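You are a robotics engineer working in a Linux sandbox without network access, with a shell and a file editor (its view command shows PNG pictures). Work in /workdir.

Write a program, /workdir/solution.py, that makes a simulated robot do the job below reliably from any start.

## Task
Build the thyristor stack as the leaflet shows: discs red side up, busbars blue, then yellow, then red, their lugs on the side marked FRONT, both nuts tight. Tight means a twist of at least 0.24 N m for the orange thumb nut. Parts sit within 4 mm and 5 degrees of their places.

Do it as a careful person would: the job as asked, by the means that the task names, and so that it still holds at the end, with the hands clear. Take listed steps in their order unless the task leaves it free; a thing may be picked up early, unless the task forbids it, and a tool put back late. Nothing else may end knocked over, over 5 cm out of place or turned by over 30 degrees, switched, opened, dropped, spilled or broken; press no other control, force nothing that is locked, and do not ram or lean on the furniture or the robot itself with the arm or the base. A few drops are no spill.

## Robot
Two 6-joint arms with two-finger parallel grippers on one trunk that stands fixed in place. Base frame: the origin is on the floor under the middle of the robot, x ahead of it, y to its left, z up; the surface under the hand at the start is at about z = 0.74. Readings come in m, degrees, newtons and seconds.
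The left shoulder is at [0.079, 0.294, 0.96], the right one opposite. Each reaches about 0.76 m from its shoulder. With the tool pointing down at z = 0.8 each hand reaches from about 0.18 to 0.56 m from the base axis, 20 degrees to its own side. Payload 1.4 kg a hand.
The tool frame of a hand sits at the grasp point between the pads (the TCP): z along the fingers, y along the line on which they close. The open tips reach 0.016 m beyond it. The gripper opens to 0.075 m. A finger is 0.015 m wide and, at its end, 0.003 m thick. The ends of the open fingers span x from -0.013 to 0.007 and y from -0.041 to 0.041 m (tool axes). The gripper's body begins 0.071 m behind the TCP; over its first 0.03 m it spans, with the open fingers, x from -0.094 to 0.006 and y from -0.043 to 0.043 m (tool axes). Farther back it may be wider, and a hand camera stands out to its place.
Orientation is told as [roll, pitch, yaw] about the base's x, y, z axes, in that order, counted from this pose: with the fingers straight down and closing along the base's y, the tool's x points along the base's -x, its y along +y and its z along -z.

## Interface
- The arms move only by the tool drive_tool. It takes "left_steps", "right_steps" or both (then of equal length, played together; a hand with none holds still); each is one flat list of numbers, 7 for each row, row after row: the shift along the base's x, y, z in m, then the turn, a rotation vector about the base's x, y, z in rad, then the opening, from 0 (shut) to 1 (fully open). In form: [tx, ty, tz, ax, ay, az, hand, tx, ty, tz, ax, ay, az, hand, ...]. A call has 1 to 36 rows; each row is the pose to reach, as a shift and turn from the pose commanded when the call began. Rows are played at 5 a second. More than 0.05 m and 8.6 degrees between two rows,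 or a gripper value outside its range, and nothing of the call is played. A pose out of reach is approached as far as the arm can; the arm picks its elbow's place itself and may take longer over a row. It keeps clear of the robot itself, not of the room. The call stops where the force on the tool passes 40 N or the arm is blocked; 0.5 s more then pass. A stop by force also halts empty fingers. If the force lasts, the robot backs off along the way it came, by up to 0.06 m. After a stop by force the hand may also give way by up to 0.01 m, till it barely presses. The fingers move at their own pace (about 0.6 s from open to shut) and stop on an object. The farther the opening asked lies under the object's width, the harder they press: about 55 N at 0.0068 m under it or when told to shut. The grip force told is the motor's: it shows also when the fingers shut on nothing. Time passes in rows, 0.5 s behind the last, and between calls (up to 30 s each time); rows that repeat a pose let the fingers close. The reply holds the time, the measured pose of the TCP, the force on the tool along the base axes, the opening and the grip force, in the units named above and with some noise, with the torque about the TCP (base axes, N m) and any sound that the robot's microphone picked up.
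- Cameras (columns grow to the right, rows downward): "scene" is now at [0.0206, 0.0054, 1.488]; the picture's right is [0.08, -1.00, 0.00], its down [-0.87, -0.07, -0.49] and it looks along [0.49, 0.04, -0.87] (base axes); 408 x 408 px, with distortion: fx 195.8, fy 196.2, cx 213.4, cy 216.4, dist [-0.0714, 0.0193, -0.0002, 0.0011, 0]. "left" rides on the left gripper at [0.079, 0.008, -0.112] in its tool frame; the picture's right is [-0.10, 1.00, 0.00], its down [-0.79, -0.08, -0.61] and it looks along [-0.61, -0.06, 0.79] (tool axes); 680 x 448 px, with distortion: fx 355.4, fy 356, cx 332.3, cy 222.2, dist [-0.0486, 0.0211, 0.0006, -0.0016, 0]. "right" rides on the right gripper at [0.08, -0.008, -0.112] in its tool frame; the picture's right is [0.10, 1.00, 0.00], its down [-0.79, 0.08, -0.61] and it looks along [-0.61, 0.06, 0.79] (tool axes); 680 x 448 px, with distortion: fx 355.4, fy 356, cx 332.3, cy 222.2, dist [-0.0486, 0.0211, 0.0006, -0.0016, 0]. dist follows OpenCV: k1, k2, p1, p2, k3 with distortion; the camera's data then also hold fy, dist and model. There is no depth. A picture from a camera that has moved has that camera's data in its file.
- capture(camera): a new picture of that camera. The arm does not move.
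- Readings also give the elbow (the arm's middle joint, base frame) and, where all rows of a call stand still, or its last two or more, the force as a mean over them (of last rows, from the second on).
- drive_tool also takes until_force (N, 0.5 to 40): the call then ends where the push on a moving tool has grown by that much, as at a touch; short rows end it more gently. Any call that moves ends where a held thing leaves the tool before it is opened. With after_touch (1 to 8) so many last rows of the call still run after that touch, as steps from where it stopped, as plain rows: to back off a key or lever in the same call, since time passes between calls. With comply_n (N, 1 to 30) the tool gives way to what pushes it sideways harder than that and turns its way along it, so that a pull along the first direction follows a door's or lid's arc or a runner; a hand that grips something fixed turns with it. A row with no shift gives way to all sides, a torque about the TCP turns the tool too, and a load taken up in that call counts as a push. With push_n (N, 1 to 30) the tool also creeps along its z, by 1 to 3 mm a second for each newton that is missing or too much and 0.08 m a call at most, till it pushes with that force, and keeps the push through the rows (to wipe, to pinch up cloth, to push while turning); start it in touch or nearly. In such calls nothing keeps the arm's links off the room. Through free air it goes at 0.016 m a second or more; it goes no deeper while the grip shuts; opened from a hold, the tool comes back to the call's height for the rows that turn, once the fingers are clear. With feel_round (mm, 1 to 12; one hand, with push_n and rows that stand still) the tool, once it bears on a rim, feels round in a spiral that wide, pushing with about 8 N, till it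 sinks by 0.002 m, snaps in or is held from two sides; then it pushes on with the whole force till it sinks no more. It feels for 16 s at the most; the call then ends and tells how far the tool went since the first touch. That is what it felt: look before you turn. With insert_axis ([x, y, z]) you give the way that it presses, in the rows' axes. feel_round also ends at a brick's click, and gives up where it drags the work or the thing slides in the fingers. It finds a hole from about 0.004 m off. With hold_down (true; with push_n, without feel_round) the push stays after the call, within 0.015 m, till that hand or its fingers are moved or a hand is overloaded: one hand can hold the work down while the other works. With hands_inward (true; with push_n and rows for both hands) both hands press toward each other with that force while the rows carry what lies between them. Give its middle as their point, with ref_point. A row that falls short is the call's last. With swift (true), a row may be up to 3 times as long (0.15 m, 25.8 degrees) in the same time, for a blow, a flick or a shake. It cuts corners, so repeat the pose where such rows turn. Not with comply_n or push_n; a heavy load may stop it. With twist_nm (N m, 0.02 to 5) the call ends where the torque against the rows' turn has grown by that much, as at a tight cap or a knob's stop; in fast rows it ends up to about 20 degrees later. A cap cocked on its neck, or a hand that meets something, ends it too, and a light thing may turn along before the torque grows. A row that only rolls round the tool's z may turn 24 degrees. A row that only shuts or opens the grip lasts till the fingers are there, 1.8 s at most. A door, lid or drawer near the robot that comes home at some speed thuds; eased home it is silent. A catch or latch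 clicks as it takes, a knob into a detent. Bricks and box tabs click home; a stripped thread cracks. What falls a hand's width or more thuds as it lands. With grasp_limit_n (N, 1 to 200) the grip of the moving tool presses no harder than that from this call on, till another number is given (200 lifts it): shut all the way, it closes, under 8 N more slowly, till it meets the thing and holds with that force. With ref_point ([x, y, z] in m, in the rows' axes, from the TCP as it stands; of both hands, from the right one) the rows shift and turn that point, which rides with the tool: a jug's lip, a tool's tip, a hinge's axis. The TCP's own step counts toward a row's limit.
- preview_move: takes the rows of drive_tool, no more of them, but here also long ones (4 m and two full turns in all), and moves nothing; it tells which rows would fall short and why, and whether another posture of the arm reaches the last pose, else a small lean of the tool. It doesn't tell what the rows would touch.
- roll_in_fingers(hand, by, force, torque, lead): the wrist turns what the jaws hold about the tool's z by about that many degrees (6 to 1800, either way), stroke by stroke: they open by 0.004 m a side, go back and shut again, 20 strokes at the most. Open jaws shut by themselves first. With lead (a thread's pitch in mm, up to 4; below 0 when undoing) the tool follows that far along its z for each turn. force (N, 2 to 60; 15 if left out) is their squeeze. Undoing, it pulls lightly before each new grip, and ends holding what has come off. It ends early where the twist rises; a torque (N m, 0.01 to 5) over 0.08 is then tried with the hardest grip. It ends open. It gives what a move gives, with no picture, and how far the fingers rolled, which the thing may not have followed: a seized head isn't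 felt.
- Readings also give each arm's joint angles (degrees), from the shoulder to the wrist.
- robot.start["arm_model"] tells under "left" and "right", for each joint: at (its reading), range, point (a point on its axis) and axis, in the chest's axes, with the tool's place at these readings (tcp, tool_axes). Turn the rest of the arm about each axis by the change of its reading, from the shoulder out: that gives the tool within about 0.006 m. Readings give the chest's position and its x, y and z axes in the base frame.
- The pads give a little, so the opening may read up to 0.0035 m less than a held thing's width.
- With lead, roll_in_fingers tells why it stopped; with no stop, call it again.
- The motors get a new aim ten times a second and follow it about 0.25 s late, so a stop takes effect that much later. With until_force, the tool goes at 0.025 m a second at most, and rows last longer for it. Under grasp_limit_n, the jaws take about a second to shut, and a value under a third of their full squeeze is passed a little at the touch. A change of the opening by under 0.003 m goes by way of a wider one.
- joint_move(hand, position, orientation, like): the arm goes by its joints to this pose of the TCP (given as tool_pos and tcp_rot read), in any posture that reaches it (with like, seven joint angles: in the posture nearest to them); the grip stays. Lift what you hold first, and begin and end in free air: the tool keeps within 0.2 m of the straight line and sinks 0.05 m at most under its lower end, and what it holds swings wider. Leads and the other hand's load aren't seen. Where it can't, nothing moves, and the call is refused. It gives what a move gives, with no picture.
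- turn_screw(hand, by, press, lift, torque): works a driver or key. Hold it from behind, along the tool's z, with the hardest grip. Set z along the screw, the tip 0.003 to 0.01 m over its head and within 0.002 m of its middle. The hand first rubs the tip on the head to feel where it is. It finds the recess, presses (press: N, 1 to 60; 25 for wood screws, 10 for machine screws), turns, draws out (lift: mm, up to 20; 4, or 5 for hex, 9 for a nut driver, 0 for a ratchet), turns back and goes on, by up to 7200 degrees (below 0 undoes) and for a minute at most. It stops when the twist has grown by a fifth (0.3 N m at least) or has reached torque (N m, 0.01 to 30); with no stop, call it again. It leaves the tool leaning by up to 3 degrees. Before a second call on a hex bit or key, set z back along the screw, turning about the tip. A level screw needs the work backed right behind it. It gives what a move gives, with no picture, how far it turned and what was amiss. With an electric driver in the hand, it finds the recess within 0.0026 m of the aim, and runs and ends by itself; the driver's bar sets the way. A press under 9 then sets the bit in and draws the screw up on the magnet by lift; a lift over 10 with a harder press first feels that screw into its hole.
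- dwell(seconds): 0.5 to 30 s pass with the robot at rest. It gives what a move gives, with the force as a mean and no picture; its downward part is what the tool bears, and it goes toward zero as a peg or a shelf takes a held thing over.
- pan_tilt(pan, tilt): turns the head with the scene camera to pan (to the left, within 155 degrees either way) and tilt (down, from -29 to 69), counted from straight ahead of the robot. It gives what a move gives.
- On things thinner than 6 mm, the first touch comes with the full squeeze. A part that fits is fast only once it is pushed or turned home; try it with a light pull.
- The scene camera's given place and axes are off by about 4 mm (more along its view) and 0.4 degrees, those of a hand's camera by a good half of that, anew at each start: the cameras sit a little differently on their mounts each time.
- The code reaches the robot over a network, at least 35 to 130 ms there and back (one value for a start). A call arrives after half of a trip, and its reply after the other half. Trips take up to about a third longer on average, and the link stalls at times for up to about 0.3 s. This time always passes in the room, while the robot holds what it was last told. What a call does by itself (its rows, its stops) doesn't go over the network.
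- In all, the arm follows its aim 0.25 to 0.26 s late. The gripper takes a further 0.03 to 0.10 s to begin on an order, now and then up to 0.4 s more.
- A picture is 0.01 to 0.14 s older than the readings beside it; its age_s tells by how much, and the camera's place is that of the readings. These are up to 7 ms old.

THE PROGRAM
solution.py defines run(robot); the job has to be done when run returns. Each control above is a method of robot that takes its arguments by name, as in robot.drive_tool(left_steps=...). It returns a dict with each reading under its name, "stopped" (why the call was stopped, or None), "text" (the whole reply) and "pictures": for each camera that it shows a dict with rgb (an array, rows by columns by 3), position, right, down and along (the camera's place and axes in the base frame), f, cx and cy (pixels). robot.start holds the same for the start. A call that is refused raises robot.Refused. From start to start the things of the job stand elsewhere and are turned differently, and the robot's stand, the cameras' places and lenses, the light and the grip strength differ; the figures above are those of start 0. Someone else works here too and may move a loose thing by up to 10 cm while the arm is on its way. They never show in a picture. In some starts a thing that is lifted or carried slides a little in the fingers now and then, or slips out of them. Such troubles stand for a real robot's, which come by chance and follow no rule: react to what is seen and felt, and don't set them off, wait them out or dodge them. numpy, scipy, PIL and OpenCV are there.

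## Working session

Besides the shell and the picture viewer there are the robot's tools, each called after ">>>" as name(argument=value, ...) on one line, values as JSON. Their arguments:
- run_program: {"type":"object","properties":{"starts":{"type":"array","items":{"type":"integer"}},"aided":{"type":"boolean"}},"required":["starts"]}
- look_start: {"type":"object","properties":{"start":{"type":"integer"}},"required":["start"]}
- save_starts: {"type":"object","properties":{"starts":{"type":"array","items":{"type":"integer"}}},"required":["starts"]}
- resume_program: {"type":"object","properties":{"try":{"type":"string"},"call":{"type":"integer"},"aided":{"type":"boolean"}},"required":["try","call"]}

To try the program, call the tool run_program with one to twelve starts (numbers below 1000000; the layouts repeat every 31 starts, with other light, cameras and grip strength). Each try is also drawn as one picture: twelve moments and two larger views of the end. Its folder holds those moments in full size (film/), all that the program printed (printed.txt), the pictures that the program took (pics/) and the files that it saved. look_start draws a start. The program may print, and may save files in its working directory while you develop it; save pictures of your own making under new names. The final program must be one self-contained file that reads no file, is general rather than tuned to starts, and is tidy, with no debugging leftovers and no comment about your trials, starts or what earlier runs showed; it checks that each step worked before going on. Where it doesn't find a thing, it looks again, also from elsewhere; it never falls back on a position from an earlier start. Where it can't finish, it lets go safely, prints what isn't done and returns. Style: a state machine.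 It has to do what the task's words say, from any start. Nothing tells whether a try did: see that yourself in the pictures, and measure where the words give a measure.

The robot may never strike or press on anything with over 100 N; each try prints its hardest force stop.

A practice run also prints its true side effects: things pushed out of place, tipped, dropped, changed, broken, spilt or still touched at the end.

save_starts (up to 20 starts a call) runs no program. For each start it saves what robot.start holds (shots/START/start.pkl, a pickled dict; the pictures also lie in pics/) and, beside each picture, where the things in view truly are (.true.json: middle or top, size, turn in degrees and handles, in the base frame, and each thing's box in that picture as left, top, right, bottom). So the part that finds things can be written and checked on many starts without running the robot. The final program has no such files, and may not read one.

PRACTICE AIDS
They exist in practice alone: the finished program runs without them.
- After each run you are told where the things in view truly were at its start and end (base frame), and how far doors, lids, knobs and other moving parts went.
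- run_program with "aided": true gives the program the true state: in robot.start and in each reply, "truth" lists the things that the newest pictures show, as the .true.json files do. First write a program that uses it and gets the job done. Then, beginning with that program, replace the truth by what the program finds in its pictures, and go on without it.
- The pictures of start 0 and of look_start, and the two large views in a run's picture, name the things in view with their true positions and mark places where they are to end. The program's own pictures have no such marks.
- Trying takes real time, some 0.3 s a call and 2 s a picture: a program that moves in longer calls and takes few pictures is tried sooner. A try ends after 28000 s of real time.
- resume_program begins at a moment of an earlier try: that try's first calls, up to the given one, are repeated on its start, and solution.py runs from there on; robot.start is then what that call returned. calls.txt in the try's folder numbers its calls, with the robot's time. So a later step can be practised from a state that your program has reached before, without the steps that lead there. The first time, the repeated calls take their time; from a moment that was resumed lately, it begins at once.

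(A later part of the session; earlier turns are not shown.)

```bash
cd /workdir; cat /tmp/mk/all.txt | grep -v "^The stack" | paste - - | cut -c1-250; cut -c1-230 runs/017_start0/log.txt | sed -n 1,200p
```

```text
start 1	  calls 611 rows 3300 stack 13 search 5 haul 1 set_aside 6 41s
start 2	   route fails: held None ends [[-511.73 -158.04 1018.4 ]
 [-438.41  -70.71 1020.  ]] gaps [-21.2  20. ] q [[ 36.08   4.08  77.87  83.56   0.83  35.89]	 [ 15.6  -12.58  91.92  77.25  -2.68  15.37]] apart [391.28 344.61] partner [-140.43  303.63  973.2 ]
  TROUBLE the left arm finds no free way	Trouble: the left arm finds no free way.
   route fails: held None ends [[-511.73 -158.04 1018.4 ]	 [-438.41  -70.71 1020.  ]] gaps [-21.2  20. ] q [[ 36.08   4.08  77.87  83.56   0.83  35.89]
 [ 15.6  -12.58  91.92  77.25  -2.68  15.37]] apart [391.28 344.61] partner [-140.43  303.63  973.2 ]	  TROUBLE the left arm finds no free way
Trouble: the left arm finds no free way.	   route fails: held None ends [[-511.73 -158.04 1018.4 ]
 [-438.41  -70.71 1020.  ]] gaps [-21.2  20. ] q [[ 36.08   4.08  77.87  83.56   0.83  35.89]	 [ 15.6  -12.58  91.92  77.25  -2.68  15.37]] apart [391.28 344.61] partner [-140.43  303.63  973.2 ]
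  TROUBLE the left arm finds no free way	Trouble: the left arm finds no free way.
   route fails: held None ends [[-511.73 -158.04 1018.4 ]	 [-438.41  -70.71 1020.  ]] gaps [-21.2  20. ] q [[ 36.08   4.08  77.87  83.56   0.83  35.89]
 [ 15.6  -12.58  91.92  77.25  -2.68  15.37]] apart [391.28 344.61] partner [-140.43  303.63  973.2 ]	  TROUBLE the left arm finds no free way
  calls 0 rows 0 stack -1 search 0 haul 0 set_aside 0 3s	start 3
  calls 614 rows 3381 stack 13 search 6 haul 2 set_aside 5 33s	start 4
  calls 627 rows 3464 stack 13 search 7 haul 2 set_aside 6 30s	start 5
  calls 577 rows 3249 stack 13 search 9 haul 2 set_aside 2 25s	start 6
  calls 561 rows 3255 stack 13 search 5 haul 1 set_aside 2 33s	start 7
  calls 557 rows 3169 stack 13 search 5 haul 1 set_aside 2 22s	start 8
  calls 552 rows 3098 stack 13 search 5 haul 2 set_aside 1 23s	start 9
   route fails: held red busbar ends [[156.62 128.59  71.74]	 [ 22.   -56.31 262.68]] gaps [   20. -1000.] q [[ -3.26  33.96  89.78  27.87  37.35 -76.86]
 [ 44.41  59.19   0.   106.48 -44.    89.18]] apart [411.   92.2] partner [ -62.51 -311.12  163.41]	  TROUBLE the right arm finds no free way
Trouble: the right arm finds no free way.	   route fails: held red busbar ends [[156.62 128.59 111.74]
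 [ 22.   -56.31 262.68]] gaps [   20. -1000.] q [[ -3.26  29.63  86.37  35.6   37.35 -76.86]	 [ 44.41  59.19   0.   106.48 -44.    89.18]] apart [412.89  92.2 ] partner [ -62.51 -311.12  163.41]
  TROUBLE the right arm finds no free way	Trouble: the right arm finds no free way.
   route fails: held red busbar ends [[156.62 128.59 151.74]	 [ 22.   -56.31 262.68]] gaps [   20. -1000.] q [[ -3.26  26.37  81.56  43.68  37.35 -76.86]
 [ 44.41  59.19   0.   106.48 -44.    89.18]] apart [430.14 149.03] partner [ -95.52 -292.75   60.19]	  TROUBLE the right arm finds no free way
Trouble: the right arm finds no free way.	   route fails: held red busbar ends [[148.81 120.89  60.18]
 [ 22.   -56.31 262.68]] gaps [   20. -1000.] q [[  7.99  26.07 114.03 -17.77  -3.24   3.37]	 [ 44.41  59.19   0.   106.48 -44.    89.18]] apart [474.23 168.87] partner [ -89.8  -441.94  280.  ]
  TROUBLE the right arm finds no free way	  calls 255 rows 1197 stack 7 search 7 haul 0 set_aside 4 52s
start 10	  calls 570 rows 3267 stack 13 search 5 haul 1 set_aside 3 32s
start 11	  calls 601 rows 3382 stack 13 search 6 haul 2 set_aside 4 25s
start 12	   route fails: held None ends [[-511.31 -160.16 1006.6 ]
 [-438.41  -70.71 1020.  ]] gaps [-31.69  20.  ] q [[ 36.58   3.7   80.98  80.95   0.66  36.58]	 [ 15.63 -12.59  91.94  77.26  -2.68  15.4 ]] apart [532.69 504.78] partner [124.24 510.04 991.  ]
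  TROUBLE the left arm finds no free way	Trouble: the left arm finds no free way.
   route fails: held None ends [[-511.31 -160.16 1006.6 ]	 [-438.41  -70.71 1020.  ]] gaps [-31.69  20.  ] q [[ 36.58   3.7   80.98  80.95   0.66  36.58]
 [ 15.63 -12.59  91.94  77.26  -2.68  15.4 ]] apart [532.69 504.78] partner [124.24 510.04 991.  ]	  TROUBLE the left arm finds no free way
Trouble: the left arm finds no free way.	   route fails: held None ends [[-511.31 -160.16 1006.6 ]
 [-438.41  -70.71 1020.  ]] gaps [-31.69  20.  ] q [[ 36.58   3.7   80.98  80.95   0.66  36.58]	 [ 15.63 -12.59  91.94  77.26  -2.68  15.4 ]] apart [532.69 504.78] partner [124.24 510.04 991.  ]
  TROUBLE the left arm finds no free way	Trouble: the left arm finds no free way.
   route fails: held None ends [[-511.31 -160.16 1006.6 ]	 [-438.41  -70.71 1020.  ]] gaps [-31.69  20.  ] q [[ 36.58   3.7   80.98  80.95   0.66  36.58]
 [ 15.63 -12.59  91.94  77.26  -2.68  15.4 ]] apart [532.69 504.78] partner [124.24 510.04 991.  ]	  TROUBLE the left arm finds no free way
  calls 0 rows 0 stack -1 search 0 haul 0 set_aside 0 4s	start 13
  calls 572 rows 3252 stack 13 search 5 haul 2 set_aside 2 22s	start 14
   route fails: held None ends [[ 18.87  -3.45 157.26]	 [213.59  63.21 104.09]] gaps [ 5.66 20.  ] q [[ 28.46  52.5   32.84  67.97   1.13  -6.44]
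 [  6.79  15.94 104.58  27.94   9.3  -26.75]] apart [196.41 358.94] partner [-148.72 -247.24   77.71]	  TROUBLE the right arm finds no free way
Trouble: the right arm finds no free way.	  calls 578 rows 3242 stack 13 search 5 haul 1 set_aside 3 31s
start 15	  calls 622 rows 3423 stack 13 search 6 haul 3 set_aside 5 32s
start 16	  calls 585 rows 3298 stack 13 search 6 haul 2 set_aside 3 24s
start 17	  calls 598 rows 3404 stack 13 search 6 haul 2 set_aside 4 30s
start 18	   route fails: held blue busbar ends [[ 39.89  83.91  60.18]
 [-22.   -56.31 262.68]] gaps [   16. -1000.] q [[ 16.82  30.53 106.13 -14.05  -6.33   6.6 ]	 [ 44.33  56.19   5.4  104.01 -44.    89.07]] apart [300.79  45.34] partner [ -51.06 -328.75  211.73]
  TROUBLE the right arm finds no free way	Trouble: the right arm finds no free way.
   route fails: held blue busbar ends [[ 39.89  83.91 100.18]	 [-22.   -56.31 262.68]] gaps [   16. -1000.] q [[ 16.82  24.45 103.85  -5.7   -6.33   6.6 ]
 [ 44.33  56.19   5.4  104.01 -44.    89.07]] apart [298.71  45.34] partner [ -51.06 -328.75  211.73]	  TROUBLE the right arm finds no free way
Trouble: the right arm finds no free way.	   route fails: held blue busbar ends [[ 39.89  83.91 140.18]
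 [-22.   -56.31 262.68]] gaps [   18. -1000.] q [[ 16.82  19.49 100.19   2.93  -6.33   6.6 ]	 [ 44.33  56.19   5.4  104.01 -44.    89.07]] apart [379.59 132.65] partner [-111.72 -414.36  280.  ]
  TROUBLE the right arm finds no free way	Trouble: the right arm finds no free way.
   route fails: held blue busbar ends [[ 26.24  80.47  60.18]	 [-22.   -56.31 262.68]] gaps [   20. -1000.] q [[ 12.19  32.97 101.14  -9.26  16.48 -17.84]
 [ 44.33  56.19   5.4  104.01 -44.    89.07]] apart [409.32 132.65] partner [-111.72 -414.36  280.  ]	  TROUBLE the right arm finds no free way
  calls 81 rows 406 stack 1 search 5 haul 0 set_aside 2 38s	start 19
   route fails: held yellow busbar ends [[195.49 -39.67  70.5 ]	 [  0.   -49.   263.  ]] gaps [   20. -1000.] q [[  30.86   10.13  121.97   34.14   -0.   -102.14]
 [  38.18   46.86   19.08  100.29    0.    -96.82]] apart [177.36 102.93] partner [  30.78 -297.16  231.96]	  TROUBLE the right arm finds no free way
Trouble: the right arm finds no free way.	   route fails: held yellow busbar ends [[195.49 -39.67 110.5 ]
 [  0.   -49.   263.  ]] gaps [   20. -1000.] q [[  30.86    4.12  117.58   44.54    0.   -102.14]	 [  38.18   46.86   19.08  100.29    0.    -96.82]] apart [176.29 102.93] partner [  30.78 -297.16  231.96]
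  TROUBLE the right arm finds no free way	Trouble: the right arm finds no free way.
   route fails: held yellow busbar ends [[195.49 -39.67 150.5 ]	 [  0.   -49.   263.  ]] gaps [   20. -1000.] q [[  30.86   -0.17  111.86   54.55   -0.   -102.14]
 [  38.18   46.86   19.08  100.29    0.    -96.82]] apart [116.86  70.38] partner [  52.74 -290.29  320.9 ]	  TROUBLE the right arm finds no free way
Trouble: the right arm finds no free way.	   route fails: held yellow busbar ends [[  31.87 -148.81   60.5 ]
 [   0.    -49.    263.  ]] gaps [   20. -1000.] q [[ 50.65  43.89  71.82  50.52   0.   -57.06]	 [ 38.18  46.86  19.08 100.29   0.   -96.82]] apart [132.58 192.36] partner [-111.72 -414.36  280.  ]
  TROUBLE the right arm finds no free way	  calls 170 rows 820 stack 4 search 5 haul 0 set_aside 3 28s
start 20	  calls 542 rows 3079 stack 13 search 5 haul 1 set_aside 1 23s
start 21	  calls 623 rows 3454 stack 13 search 5 haul 2 set_aside 6 40s
start 22	  calls 638 rows 3530 stack 13 search 5 haul 2 set_aside 7 39s
start 23	  calls 570 rows 3177 stack 13 search 6 haul 2 set_aside 2 26s
start 24	  calls 640 rows 3529 stack 13 search 6 haul 2 set_aside 7 39s
start 25	   route fails: held None ends [[ 20.41  -0.   156.84]
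 [207.37  79.16 104.09]] gaps [ 5.39 20.  ] q [[ 21.71  48.61  40.53  58.62   7.77 -22.02]	 [ -0.91  26.61  88.91  37.27  14.94 -47.14]] apart [364.4  508.68] partner [ -90.51 -492.15  280.  ]
  TROUBLE the right arm finds no free way	Trouble: the right arm finds no free way.
  calls 548 rows 3149 stack 13 search 5 haul 1 set_aside 1 33s	start 26
  calls 600 rows 3329 stack 13 search 5 haul 2 set_aside 4 27s	start 27
   route fails: held yellow busbar ends [[180.15 -83.52  70.5 ]	 [  0.   -49.   263.  ]] gaps [   20. -1000.] q [[ 41.    11.23 120.56  34.46   0.   -95.  ]
 [ 38.17  46.85  19.08 100.31   0.   -96.83]] apart [128.69  76.42] partner [ -41.15 -290.73  253.41]	  TROUBLE the right arm finds no free way
Trouble: the right arm finds no free way.	   route fails: held yellow busbar ends [[180.15 -83.52 110.5 ]
 [  0.   -49.   263.  ]] gaps [   20. -1000.] q [[ 41.     5.33 116.22  44.69   0.   -95.  ]	 [ 38.17  46.85  19.08 100.31   0.   -96.83]] apart [120.24  76.42] partner [ -41.15 -290.73  253.41]
  TROUBLE the right arm finds no free way	Trouble: the right arm finds no free way.
   route fails: held yellow busbar ends [[180.15 -83.52 150.5 ]	 [  0.   -49.   263.  ]] gaps [   20. -1000.] q [[ 41.     1.1  110.55  54.59   0.   -95.  ]
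 [ 38.17  46.85  19.08 100.31   0.   -96.83]] apart [126.38  94.88] partner [  -0.6  -287.13  207.5 ]	  TROUBLE the right arm finds no free way
Trouble: the right arm finds no free way.	   route fails: held yellow busbar ends [[  53.22 -160.15   60.5 ]
 [  -0.    -49.    263.  ]] gaps [   20. -1000.] q [[ 48.12  43.9   71.79  50.55   0.    -8.68]	 [ 38.17  46.85  19.08 100.31   0.   -96.83]] apart [ 65.68 119.91] partner [  26.55 -303.02  271.25]
  TROUBLE the right arm finds no free way	  calls 143 rows 747 stack 4 search 5 haul 0 set_aside 1 30s
start 28	  calls 630 rows 3561 stack 13 search 6 haul 2 set_aside 6 36s
start 29	   route fails: held clamp bar ends [[-80.36 101.07  58.68]
 [ 79.39 -89.73  47.18]] gaps [20.  17.1] q [[ 16.65  67.21  35.14  27.23  26.28 -30.75]	 [ 36.93  25.74 119.47 -22.96   1.03  -1.06]] apart [208.42  86.59] partner [ -68.07 -206.98  137.9 ]
  TROUBLE the right arm finds no free way	Trouble: the right arm finds no free way.
  TROUBLE the fingers missed the insulator	Trouble: the fingers missed the insulator.
  TROUBLE the fingers missed the insulator	Trouble: the fingers missed the insulator.
  TROUBLE the fingers missed the insulator	  calls 1200 rows 4099 stack 8 search 6 haul 1 set_aside 73 296s
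start 30	   route fails: held yellow busbar ends [[148.33 -37.56  70.5 ]
 [ -0.   -49.   263.  ]] gaps [   20. -1000.] q [[  32.6    18.27  111.1    36.87    0.   -103.4 ]	 [  38.19   46.87   19.09  100.28    0.    -96.81]] apart [187.77  72.63] partner [-118.52 -242.26  307.34]
  TROUBLE the right arm finds no free way	Trouble: the right arm finds no free way.
   route fails: held yellow busbar ends [[148.33 -37.56 110.5 ]	 [ -0.   -49.   263.  ]] gaps [   20. -1000.] q [[  32.6    13.04  107.07   46.14   -0.   -103.4 ]
 [  38.19   46.87   19.09  100.28    0.    -96.81]] apart [176.94  72.63] partner [-118.52 -242.26  307.34]	  TROUBLE the right arm finds no free way
Trouble: the right arm finds no free way.	   route fails: held yellow busbar ends [[148.33 -37.56 150.5 ]
 [ -0.   -49.   263.  ]] gaps [   20. -1000.] q [[  32.6     9.18  101.71   55.35   -0.   -103.4 ]	 [  38.19   46.87   19.09  100.28    0.    -96.81]] apart [163.79  84.99] partner [ -89.27 -267.13  211.74]
  TROUBLE the right arm finds no free way	Trouble: the right arm finds no free way.
   route fails: held yellow busbar ends [[  19.44 -127.32   60.5 ]	 [  -0.    -49.    263.  ]] gaps [   20. -1000.] q [[ 43.35  51.49  57.9   56.86  -0.    -8.  ]
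 [ 38.19  46.87  19.09 100.28   0.   -96.81]] apart [58.4 78.9] partner [-119.75 -282.23  244.24]	  TROUBLE the right arm finds no free way
  calls 167 rows 849 stack 4 search 9 haul 0 set_aside 2 30s	
#0 SURVEY 2s 
#3 SEARCH 10s 
#5  found foot  true-est [ 1.46 -6.89  0.5 ] tilt 0
#5  found disc  true-est [ 0.73 -2.91  0.02] tilt 0
#5  found cooling block  true-est [-0.92  1.41  0.96] tilt 0
#5  found cooling block  true-est [-3.12  0.24  0.97] tilt 0
#5  found insulator  true-est [-0.56 -3.2   0.  ] tilt 0
#5  found thumb nut  true-est [ 2.71 -6.7   0.01] tilt 0 z 0.74 yaw 67.0
#5  found thumb nut  true-est [ 3.   -4.52  0.  ] tilt 0 z 0.74 yaw 118.0
#5  found red busbar  true-est [ 2.43 -6.1  -2.73] tilt 0
#5  look l seen 8 innov 7.0 cool!0.19/99/10 
#5  room mat [-265.55 -253.4 ] [287.3  748.21] leaflet [ 10.39 299.76  -0.  ] 8 lost ['disc', 'cooling block', 'insulator', 'clamp bar', 'blue busbar', 'yellow busbar', 'busbar rest'] unseen 106
#5 SEARCH 15s 
#7  found disc  true-est [-3.6  -5.02  0.02] tilt 0
#7  found cooling block  true-est [-6.29 -5.76  1.03] tilt 0
#7  found insulator  true-est [-4.31 -6.02  0.  ] tilt 0
#7  found blue busbar  true-est [-4.55 -4.31 -3.06] tilt 17
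#7  look l seen 11 innov 2.6  
#7  room mat [-270.88 -252.85] [280.66 748.04] leaflet [  7.58 300.47   0.06] 8 lost ['clamp bar', 'yellow busbar', 'busbar rest'] unseen 80
#7 SEARCH 21s 
#10  found yellow busbar  true-est [-4.4  -5.35 -2.55] tilt 0
#10  found busbar rest  true-est [-3.92 -1.69 -0.  ] tilt 0
#10  look r seen 13 innov 6.7  
#10  room mat [-270.6  -252.86] [279.68 747.38] leaflet [  7.   300.47  -0.03] 8 lost ['clamp bar'] unseen 48
#10 SEARCH 30s 
#13  found clamp bar  true-est [-2.94 -6.1   0.01] tilt 0
#13  look r seen 12 innov 2.1  
#13  room mat [-269.61 -251.74] [277.77 746.93] leaflet [  6.74 300.36   0.08] 8 lost [] unseen 34
#13 SEARCH 37s 
#13 READ_FOOT 37s 
#16  look l seen 12 innov 5.0  
#16  lettered True shown 1.00 [28.39 51.29 68.06]
#16 CHOOSE 46s 
#16 FETCH 50s insulator right cost 12.7 lean 10 at [0. 0. 6.] w42 from [  53. -114.]/47 to [ 143. -183.]/52
#19  look r seen 6 innov 7.7  | insu 0.68/60/1 true-est [ 0.48 -6.2  -0.17] tilt 0
#21  look r seen 6 innov 0.9  | insu 0.58/60/0 true-est [ 0.61 -6.09 -0.18] tilt 0
#26  look r seen 6 innov 0.8  | insu 0.75/51/2 true-est [-0.04 -7.2  -1.98] tilt 0 inhand [ 1.21 -1.3   1.73 -0.84 -1.12  0.  ]
#26 SET_ASIDE 72s 
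#32  look r seen 7 innov 1.1 disc!0.54/59/1 | insu 0.77/60/2 true-est [ 1.08 -6.62 -0.2 ] tilt 0
#32 CHOOSE 85s 
#32 FETCH 87s insulator left cost 9.7 lean 61 at [ 0.  0. 12.] w42 from [ 147. -184.]/52 to STACK tilt 0 z 19
#35  look l seen 8 innov 1.3  | insu 0.68/63/4 true-est [ 0.77 -6.75 -0.25] tilt 0
#40  look l seen 7 innov 0.8  | insu 0.71/42/2 true-est [ 0.08 -7.54 -0.33] tilt 1 inhand [-0.36 -0.05 -2.61 -0.32  0.03  0.05]
#40 BRING 106s 
#43 LOWER 119s 
#44  look r seen 9 innov 1.5 cool!0.10/103/0 | insu 0.67/43/5 true-est [ 0.36 -7.12  0.27] tilt 0 inhand [-1.41 -0.34 -2.52 -0.43 -0.43  0.03]
#45  look l seen 7 innov 0.7  | insu 0.69/42/1 true-est [ 0.67 -7.33 -0.01] tilt 0 inhand [-1.83 -0.51 -2.51 -0.43 -0.35 -0.01]
#47  look r seen 9 innov 0.1 cool!0.56/39/1 | insu 0.71/42/1 true-est [ 1.29 -7.38  0.41] tilt 1 inhand [-1.48 -0.43 -2.36 -0.51 -0.34  0.01]
#48  look l seen 6 innov 0.7  | insu 0.81/42/1 true-est [ 0.47 -7.68  0.25] tilt 1 inhand [-1.06 -0.45 -2.5  -0.48 -0.42 -0.03]
#51  wiggle 2.5 [-0.37  0.15 -0.16  0.08  0.18  0.1 ] -> [ 0.41 -0.32 -0.12  0.16 -0.01  0.09]
#53 CHECK 143s 
#54  look l seen 9 innov 1.0  | insu 0.56/63/2 true-est [ 1.23 -6.92 -0.51] tilt 0
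#55  look r seen 9 innov 0.2 cool!0.26/103/16 cool!0.31/103/17 | insu 0.56/64/5 true-est [ 1.27 -7.92 -0.07] tilt 0
#55 CHOOSE 147s 
#55 FETCH 147s blue busbar left cost 2.0 lean 44 at [-22. -48.   9.] w18 from [ 180. -110.]/-73 to STACK tilt 0 z 34
#58  look l seen 4 innov 0.6  | blue 0.87/52/10 true-est [ 1.42 -5.48 -0.29] tilt 17
#65  look l seen 4 innov 1.0  | blue 0.89/36/1 true-est [ 1.95 -5.07 -0.98] tilt 17 inhand [-0.36 -1.41  1.13  0.02 -0.23  0.25]
#65 BRING 161s 
#67 LOWER 170s 
#68  look r seen 11 innov 1.3  | blue 0.79/48/1 true-est [ 2.78 -6.18 -0.16] tilt 0 inhand [-0.25 -1.58  0.73 -0.43 -0.22  0.1 ]
#69  look l seen 7 innov 1.0  | blue 0.91/35/1 true-est [ 1.72 -6.55 -0.96] tilt 0 inhand [-0.45 -1.26  1.12  0.07 -0.28  0.28]
#71  look r seen 11 innov 0.2  | blue 0.83/48/1 true-est [ 2.69 -6.02 -0.82] tilt 0 inhand [-0.43 -1.35  0.76 -0.42 -0.19  0.32]
#72  look l seen 7 innov 0.4  | blue 0.94/36/1 true-est [ 2.37 -5.9  -1.32] tilt 0 inhand [-0.46 -1.33  1.11  0.13 -0.22  0.33]
#78 CHECK 189s 
#79  look l seen 10 innov 1.3 insu!0.53/36/3 | blue 0.72/39/1 true-est [ 1.2  -6.14 -0.39] tilt 0
#80  look r seen 9 innov 0.1  | blue 0.87/55/1 true-est [ 1.29 -6.36 -0.39] tilt 0
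#80 CHOOSE 192s 
#80 FETCH 193s cooling block left cost 9.2 lean 35 at [0. 0. 9.] w56 from [-155.  -82.]/-7 to [ 183. -174.]/-139
#83  look l seen 4 innov 1.1  | cool 0.90/94/3 true-est [ 1.6  -6.99  1.05] tilt 0
#91  look l seen 4 innov 1.5  | cool 0.75/93/2 true-est [ 1.85 -6.46  1.98] tilt 0 inhand [-0.25 -0.02  2.45  0.02 -0.51  0.11]
#91 SET_ASIDE 207s 
#98  look l seen 4 innov 1.3  | cool 0.86/94/4 true-est [ 1.57 -3.54  0.84] tilt 0
#98 CHOOSE 225s 
#98 FETCH 226s cooling block right cost 5.8 lean 56 at [-48.   0.  10.] w56 from [ 185. -170.]/-139 to STACK tilt 0 z 37
#102  look r seen 7 innov 0.9  | cool 0.63/79/21 true-est [ 2.08 -3.98  0.83] tilt 0
#108  look r seen 7 innov 1.2  | cool 0.69/32/1 true-est [ 2.22 -4.66 -0.32] tilt 0 inhand [-0.86  0.36  0.47  0.38 -1.7   0.15]
#108 BRING 243s 
#110 LOWER 252s 
#111  look l seen 8 innov 0.6 insu!0.67/21/0 | cool 0.71/55/7 true-est [ 1.27 -6.7   0.88] tilt 2 inhand [-1.67  1.03 -0.68  0.45 -0.27  0.64]
#112  look r seen 5 innov 0.7  | cool 0.81/26/0 true-est [ 1.42 -6.21  0.75] tilt 2 inhand [-1.71  0.68 -0.73  0.38 -0.37  0.38]
#114  look l seen 8 innov 0.1 insu!0.76/21/0 | cool 0.58/55/3 true-est [ 0.47 -5.84  0.39] tilt 1 inhand [-2.07  0.99 -0.88  0.69 -0.1   0.6 ]
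#115  look r seen 5 innov 0.1  | cool 0.77/26/1 true-est [ 0.34 -6.16  0.53] tilt 1 inhand [-2.05  0.77 -0.81  0.56 -0.26  0.48]
#123 CHECK 278s 
#124  look r seen 12 innov 1.0 insu!0.64/36/9 | cool 0.85/27/1 true-est [ 0.38 -5.32 -0.19] tilt 0
#125  look l seen 7 innov 0.1  | cool 0.72/94/7 true-est [ 0.63 -5.38  0.25] tilt 0
#125 CHOOSE 282s 
#125 FETCH 283s disc left cost 6.7 lean 69 at [0. 0. 8.] w50 from [ -77. -194.]/41 to STACK tilt 0 z 60
#128  look l seen 9 innov 1.6  | disc 0.67/46/0 true-est [ 1.5  -5.37  0.09] tilt 0
#135  look l seen 10 innov 0.5  | disc 0.72/40/1 true-est [ 2.32 -7.1  -0.33] tilt 1 inhand [ 0.51  1.17 -0.72 -1.01  0.1  -0.01]
#135 BRING 302s 
#139 LOWER 315s 
#140  look r seen 6 innov 1.3  | disc 0.76/50/1 true-est [-0.55 -8.16 -0.33] tilt 0 inhand [ 0.37  0.81 -0.59 -0.56  0.01 -0.01]
#141  look l seen 7 innov 0.8 insu!0.57/23/1 | disc 0.67/39/2 true-est [ 0.23 -7.91 -0.16] tilt 0 inhand [ 0.28  0.77 -0.81 -0.83  0.17  0.01]
#144  look r seen 6 innov 0.1  | disc 0.53/49/1 true-est [ 1.32 -6.67 -0.35] tilt 1 inhand [ 0.17  0.35 -0.69 -0.84  0.19 -0.01]
#145  look l seen 9 innov 0.0  | disc 0.62/42/0 true-est [ 0.92 -7.34 -0.5 ] tilt 1 inhand [ 0.3   0.58 -0.85 -0.9   0.14 -0.02]
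#149  wiggle 2.5 [ 0.09  0.98  1.94  0.18 -0.26 -0.1 ] -> [ 0.32  1.16  2.06  0.4   0.07 -0.17]
#151 CHECK 347s 
#152  look l seen 8 innov 0.9 insu!0.70/20/1 | disc 0.69/45/0 true-est [ 1.06 -5.03 -0.06] tilt 0
#153  look r seen 6 innov 0.5  | disc 0.77/61/1 true-est [ 1.07 -5.3   0.05] tilt 0
#153 CHOOSE 351s 
#153 FETCH 351s yellow busbar left cost 2.0 lean 40 at [  0. -48.   9.] w18 from [178.  20.]/10 to STACK tilt 0 z 79
#157  look l seen 6 innov 0.1 busb!0.57/74/5 | yell 0.59/56/1 true-est [-1.09 -5.13 -0.2 ] tilt 0
#163  look l seen 6 innov 1.1 busb!0.62/100/5 insu!0.52/23/1 | yell 0.68/40/3 true-est [ 1.51 -5.78 -0.32] tilt 1 inhand [-0.86 -0.8  -1.19 -0.5  -0.78  0.98]
#163 BRING 374s 
#165 LOWER 388s 
#166  look r seen 10 innov 0.8  | yell 0.88/49/2 true-est [ 2.86 -5.19 -0.45] tilt 0 inhand [-0.8  -1.35 -1.29 -1.1  -0.68  0.94]
#167  look l seen 8 innov 0.8  | yell 0.88/40/1 true-est [ 2.12 -5.89 -1.04] tilt 0 inhand [-0.98 -1.05 -1.25 -0.82 -0.73  1.03]
#169  look r seen 10 innov 0.1  | yell 0.90/49/1 true-est [ 2.44 -5.61 -0.3 ] tilt 0 inhand [-0.95 -1.32 -1.57 -1.26 -0.73  1.07]
#170  look l seen 8 innov 0.3  | yell 0.88/40/1 true-est [ 2.22 -5.69 -0.33] tilt 0 inhand [-0.96 -1.17 -1.25 -0.8  -0.72  1.05]
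#176 CHECK 416s 
#177  look l seen 10 innov 0.6 insu!0.48/23/0 | yell 0.79/33/1 true-est [ 1.29 -5.6  -0.14] tilt 0
#178  look r seen 8 innov 0.1  | yell 0.80/51/0 true-est [ 1.28 -5.45 -0.21] tilt 0
#178 CHOOSE 420s 
#178 FETCH 421s cooling block left cost 7.8 lean 35 at [ 0. -0.  9.] w56 from [-189. -194.]/-23 to [ -72. -175.]/-43
#181  look l seen 3 innov 0.4  | cool 0.89/94/1 true-est [ 1.56 -6.3   1.06] tilt 0
#187  look l seen 3 innov 0.8  | cool 0.84/93/0 true-est [ 1.81 -5.94  1.21] tilt 1 inhand [ 1.14 -0.04  0.48 -0.09 -0.21  0.12]
#187 SET_ASIDE 438s 
#193  look l seen 10 innov 0.5  | cool 0.91/94/1 true-est [ 1.42 -5.4   0.83] tilt 0
#193 CHOOSE 451s 
#193 FETCH 452s cooling block right cost 4.9 lean 56 at [24.  0. 10.] w56 from [ -73. -177.]/-43 to STACK tilt 0 z 82
#198  look r seen 11 innov 1.3  | cool 0.73/88/1 true-est [ 1.6  -5.38  0.88] tilt 0
#203  look r seen 11 innov 0.4  | cool 0.69/26/1 true-est [ 0.6  -4.26  0.34] tilt 1 inhand [ 0.27  0.   -1.64 -0.08  0.29  0.02]
#203 BRING 473s 
#205 LOWER 490s 
#206  look l seen 11 innov 1.0  | cool 0.73/88/3 true-est [ 0.63 -6.93  1.79] tilt 1 inhand [-0.13 -0.24 -2.13 -0.07 -0.34  0.09]
#207  look r seen 3 innov 0.4  | cool 0.69/26/2 true-est [ 0.64 -6.23  0.99] tilt 1 inhand [ 0.12 -0.08 -1.63  0.12  0.24  0.12]
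#209  look l seen 11 innov 0.1  | cool 0.75/88/3 true-est [ 0.05 -6.47  1.05] tilt 1 inhand [-0.27 -0.14 -2.25  0.15 -0.18  0.05]
#210  look r seen 3 innov 0.3  | cool 0.70/20/2 true-est [ 0.23 -6.1   2.08] tilt 1 inhand [ 0.15 -0.06 -3.05  0.23 -1.24  0.02]
#218 CHECK 517s 
#219  look r seen 4 innov 0.4  | cool 0.78/78/1 true-est [ 1.55 -6.6   0.6 ] tilt 0
#220  look l seen 6 innov 0.2  | cool 0.85/87/5 true-est [ 1.32 -6.33  0.8 ] tilt 0
#220 CHOOSE 520s 
#220 FETCH 521s disc right cost 4.7 lean 60 at [-0.  0.  8.] w50 from [  40. -203.]/41 to STACK tilt 0 z 104
#223  look r seen 13 innov 0.5  | disc 0.66/64/1 true-est [ 1.33 -5.17  0.01] tilt 0
#230  look r seen 12 innov 0.7 insu!0.63/54/4 | disc 0.64/36/1 true-est [ 1.38 -5.35 -0.58] tilt 1 inhand [ 0.3   1.03  0.35  0.94 -0.95  0.04]
#230 BRING 536s 
#233 LOWER 546s 
#234  look l seen 10 innov 1.2  | disc 0.69/35/1 true-est [ 1.   -6.61 -0.82] tilt 2 inhand [ 0.23  0.47  0.35  0.89 -0.82  0.01]
#235  look r seen 7 innov 0.6  | disc 0.65/26/1 true-est [ 1.07 -6.08 -0.73] tilt 2 inhand [ 0.12  0.17  0.11  0.14 -0.67  0.03]
#238  look l seen 10 innov 0.1 blue!0.83/23/3 | disc 0.73/33/4 true-est [-0.62 -7.38 -0.22] tilt 1 inhand [-0.01 -0.75 -0.09  0.01 -0.68  0.03]
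#239  look r seen 8 innov 1.0  | disc 0.77/26/1 true-est [ 0.04 -6.34 -0.37] tilt 1 inhand [ 0.03 -0.58 -0.06 -0.27 -0.51  0.01]
#242  wiggle 2.5 [-0.    0.29  2.12  0.16  0.04 -0.1 ] -> [-1.34  0.46  2.83  0.18  0.14  0.06]
#244 CHECK 568s 
#245  look r seen 1 innov 0.1  
#246  look l seen 10 innov 0.2 blue!0.83/24/2 | disc 0.75/61/0 true-est [ 0.17 -6.58  0.07] tilt 0
#246 CHOOSE 570s 
#246 FETCH 570s red busbar right cost 2.5 lean 28 at [ 22. -48.  12.] w4 from [160. 119.]/9 to STACK tilt 0 z 124
#248  look r seen 8 innov 0.6  | red  0.82/60/10 true-est [-0.36 -6.45  0.03] tilt 0
#255  look r seen 6 innov 0.3  | red  0.96/50/1 true-est [-0.59 -5.86 -1.14] tilt 0 inhand [ 1.35  0.27  1.64  0.52 -0.6  -0.16]
#255 BRING 580s 
#257 LOWER 586s 
#258  look l seen 6 innov 0.1  | red  0.62/39/0 true-est [ 0.36 -4.37 -2.25] tilt 2 inhand [ 1.24  0.26  1.44  0.51 -0.59 -0.16]
#259  look r seen 9 innov 0.6  | red  1.00/50/14 true-est [ 0.25 -5.01 -0.85] tilt 2 inhand [ 2.44  0.17  0.01  0.53 -3.42 -0.17]
#262  look l seen 6 innov 0.0  | red  0.90/42/3 true-est [ 0.12 -5.72 -0.69] tilt 0 inhand [ 1.95  0.15 -0.57  0.41 -3.38 -0.15]
#263  look r seen 9 innov 0.3  | red  0.96/50/1 true-est [-0.25 -5.64 -1.26] tilt 0 inhand [ 2.36  0.16 -0.12  0.49 -3.56 -0.14]
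#269 CHECK 602s 
#270  look r seen 8 innov 0.2  | red  0.89/56/2 true-est [-0.13 -6.19 -1.  ] tilt 0
#271  look l seen 6 innov 0.2  | red  0.74/57/5 true-est [ 0.47 -6.22 -0.46] tilt 0
#271 CHOOSE 605s 
#271 HAUL 606s cooling block left cost 15.5 from [-197.   12.]/-2 to [-137.  -86.]/-64 joints [-20.13  64.9   50.44   2.99  -0.69   2.22]
#273  look l seen 6 innov 0.9  | cool 0.85/113/4 true-est [ 0.87 -7.36  1.15] tilt 0
#277  look l seen 6 innov 0.7  | cool 0.80/113/4 true-est [ 0.92 -7.49  1.16] tilt 0
#285  look l seen 11 innov 1.3 insu!0.57/42/10 | cool 0.83/113/7 true-est [ 2.21 -7.68  1.3 ] tilt 0
#285 CHOOSE 627s 
#285 FETCH 628s cooling block left cost 6.1 lean 20 at [0. 0. 9.] w56 from [-149.  -97.]/-40 to [   6. -198.]/5
#289  look l seen 5 innov 0.4  | cool 0.79/97/6 true-est [ 2.53 -6.13  1.1 ] tilt 0
#295  look l seen 5 innov 0.5  | cool 0.81/94/1 true-est [ 2.1  -5.71  1.2 ] tilt 0 inhand [-0.39 -0.07  1.58 -0.07  0.26  0.1 ]
#295 SET_ASIDE 642s 
#301  look l seen 4 innov 0.4  | cool 0.94/94/4 true-est [ 1.49 -5.86  0.67] tilt 0
#301 CHOOSE 652s 
#301 FETCH 652s cooling block right cost 3.0 lean 35 at [ 0. -0.  9.] w56 from [   6. -199.]/5 to STACK tilt 0 z 127
#305  look r seen 2 innov 0.3  | cool 0.92/96/1 true-est [ 1.15 -5.95  0.63] tilt 0
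#312  look r seen 2 innov 1.1  | cool 0.82/93/0 true-est [ 1.64 -5.76  1.23] tilt 1 inhand [ 0.19 -0.1   0.39 -0.24 -0.07 -0.16]
#312 BRING 665s 
#314 LOWER 672s 
#315  look l seen 7 innov 0.7  | cool 0.63/60/0 true-est [ 0.68 -7.48  0.87] tilt 1 inhand [ 0.3  -0.08  0.48 -0.15  0.19 -0.2 ]
#316  look r seen 5 innov 0.9  | cool 0.76/93/0 true-est [ 1.13 -6.83  0.49] tilt 1 inhand [ 0.06 -0.1   0.35 -0.19 -0.02 -0.25]
#318  look l seen 7 innov 0.4  | cool 0.60/60/1 true-est [ 1.67 -5.62  0.38] tilt 1 inhand [-0.01 -0.09 -0.02 -0.2   0.05 -0.29]
#319  look r seen 5 innov 0.3  | cool 0.76/93/1 true-est [ 1.67 -6.31  0.78] tilt 1 inhand [ 0.06 -0.09  0.3  -0.14 -0.01 -0.29]
#326 CHECK 688s 
#327  look r seen 6 innov 1.1  | cool 0.84/79/1 true-est [ 1.19 -5.51  0.74] tilt 0
#328  look l seen 7 innov 0.3  | cool 0.71/100/1 true-est [ 1.41 -5.61  0.9 ] tilt 0
#328 CHOOSE 691s 
#328 FETCH 691s insulator right cost 4.4 lean 48 at [-0. -0.  8.] w42 from [-33. -95.]/40 to STACK tilt 0 z 149
#333  look r seen 9 innov 1.1 insu!0.60/62/15 | insu 0.68/63/0 true-est [ 2.08 -5.76 -0.05] tilt 0
#340  look r seen 9 innov 0.5 disc!0.68/25/2 | insu 0.67/49/1 true-est [ 2.13 -6.    0.39] tilt 0 inhand [ 0.19  1.17  2.05 -0.02  0.05  0.  ]
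#340 BRING 708s 
#342 LOWER 719s 
#343  look l seen 10 innov 1.1  | insu 0.55/40/1 true-est [ 1.2  -7.53 -0.49] tilt 0 inhand [ 0.03  0.55  2.15 -0.3   0.1   0.02]
#344  look r seen 5 innov 0.8  | insu 0.58/43/0 true-est [ 2.52 -6.38 -0.43] tilt 0 inhand [ 0.18  1.06  2.04 -0.28  0.    0.01]
#346  look l seen 10 innov 0.2  | insu 0.72/40/0 true-est [ 1.77 -6.25 -0.43] tilt 0 inhand [ 0.12  0.75  2.11 -0.46  0.03  0.01]
#347  look r seen 5 innov 0.2  | insu 0.61/38/0 true-est [ 1.76 -6.03 -0.54] tilt 0 inhand [ 0.11  0.92  2.02 -0.4   0.06  0.02]
#350  wiggle 2.5 [ 0.77  0.86  2.51  0.16 -0.03  0.01] -> [1.42 1.19 3.25 0.37 0.06 0.15]
#352 CHECK 747s 
#353  look r seen 6 innov 0.4 insu!0.63/46/1 | insu 0.63/46/1 true-est [ 0.87 -6.64 -0.13] tilt 0
#354  look l seen 10 innov 0.2  | insu 0.72/65/1 true-est [ 2.14 -6.44 -0.3 ] tilt 0
#354 CHOOSE 751s 
#354 FETCH 752s thumb nut right cost 3.1 lean 44 at [-0.  0. 11.] w31 from [-63. 124.]/43 to [-36. 152.]/41
#356  look r seen 2 innov 1.9  | thum 0.97/40/1 true-est [ 1.46 -6.55 -0.09] tilt 0 z 0.74 yaw 118.0
#358  look r seen 3 innov 0.8  | thum 0.93/40/4 true-est [ 1.46 -6.54 -0.14] tilt 0 z 0.74 yaw 118.0
```

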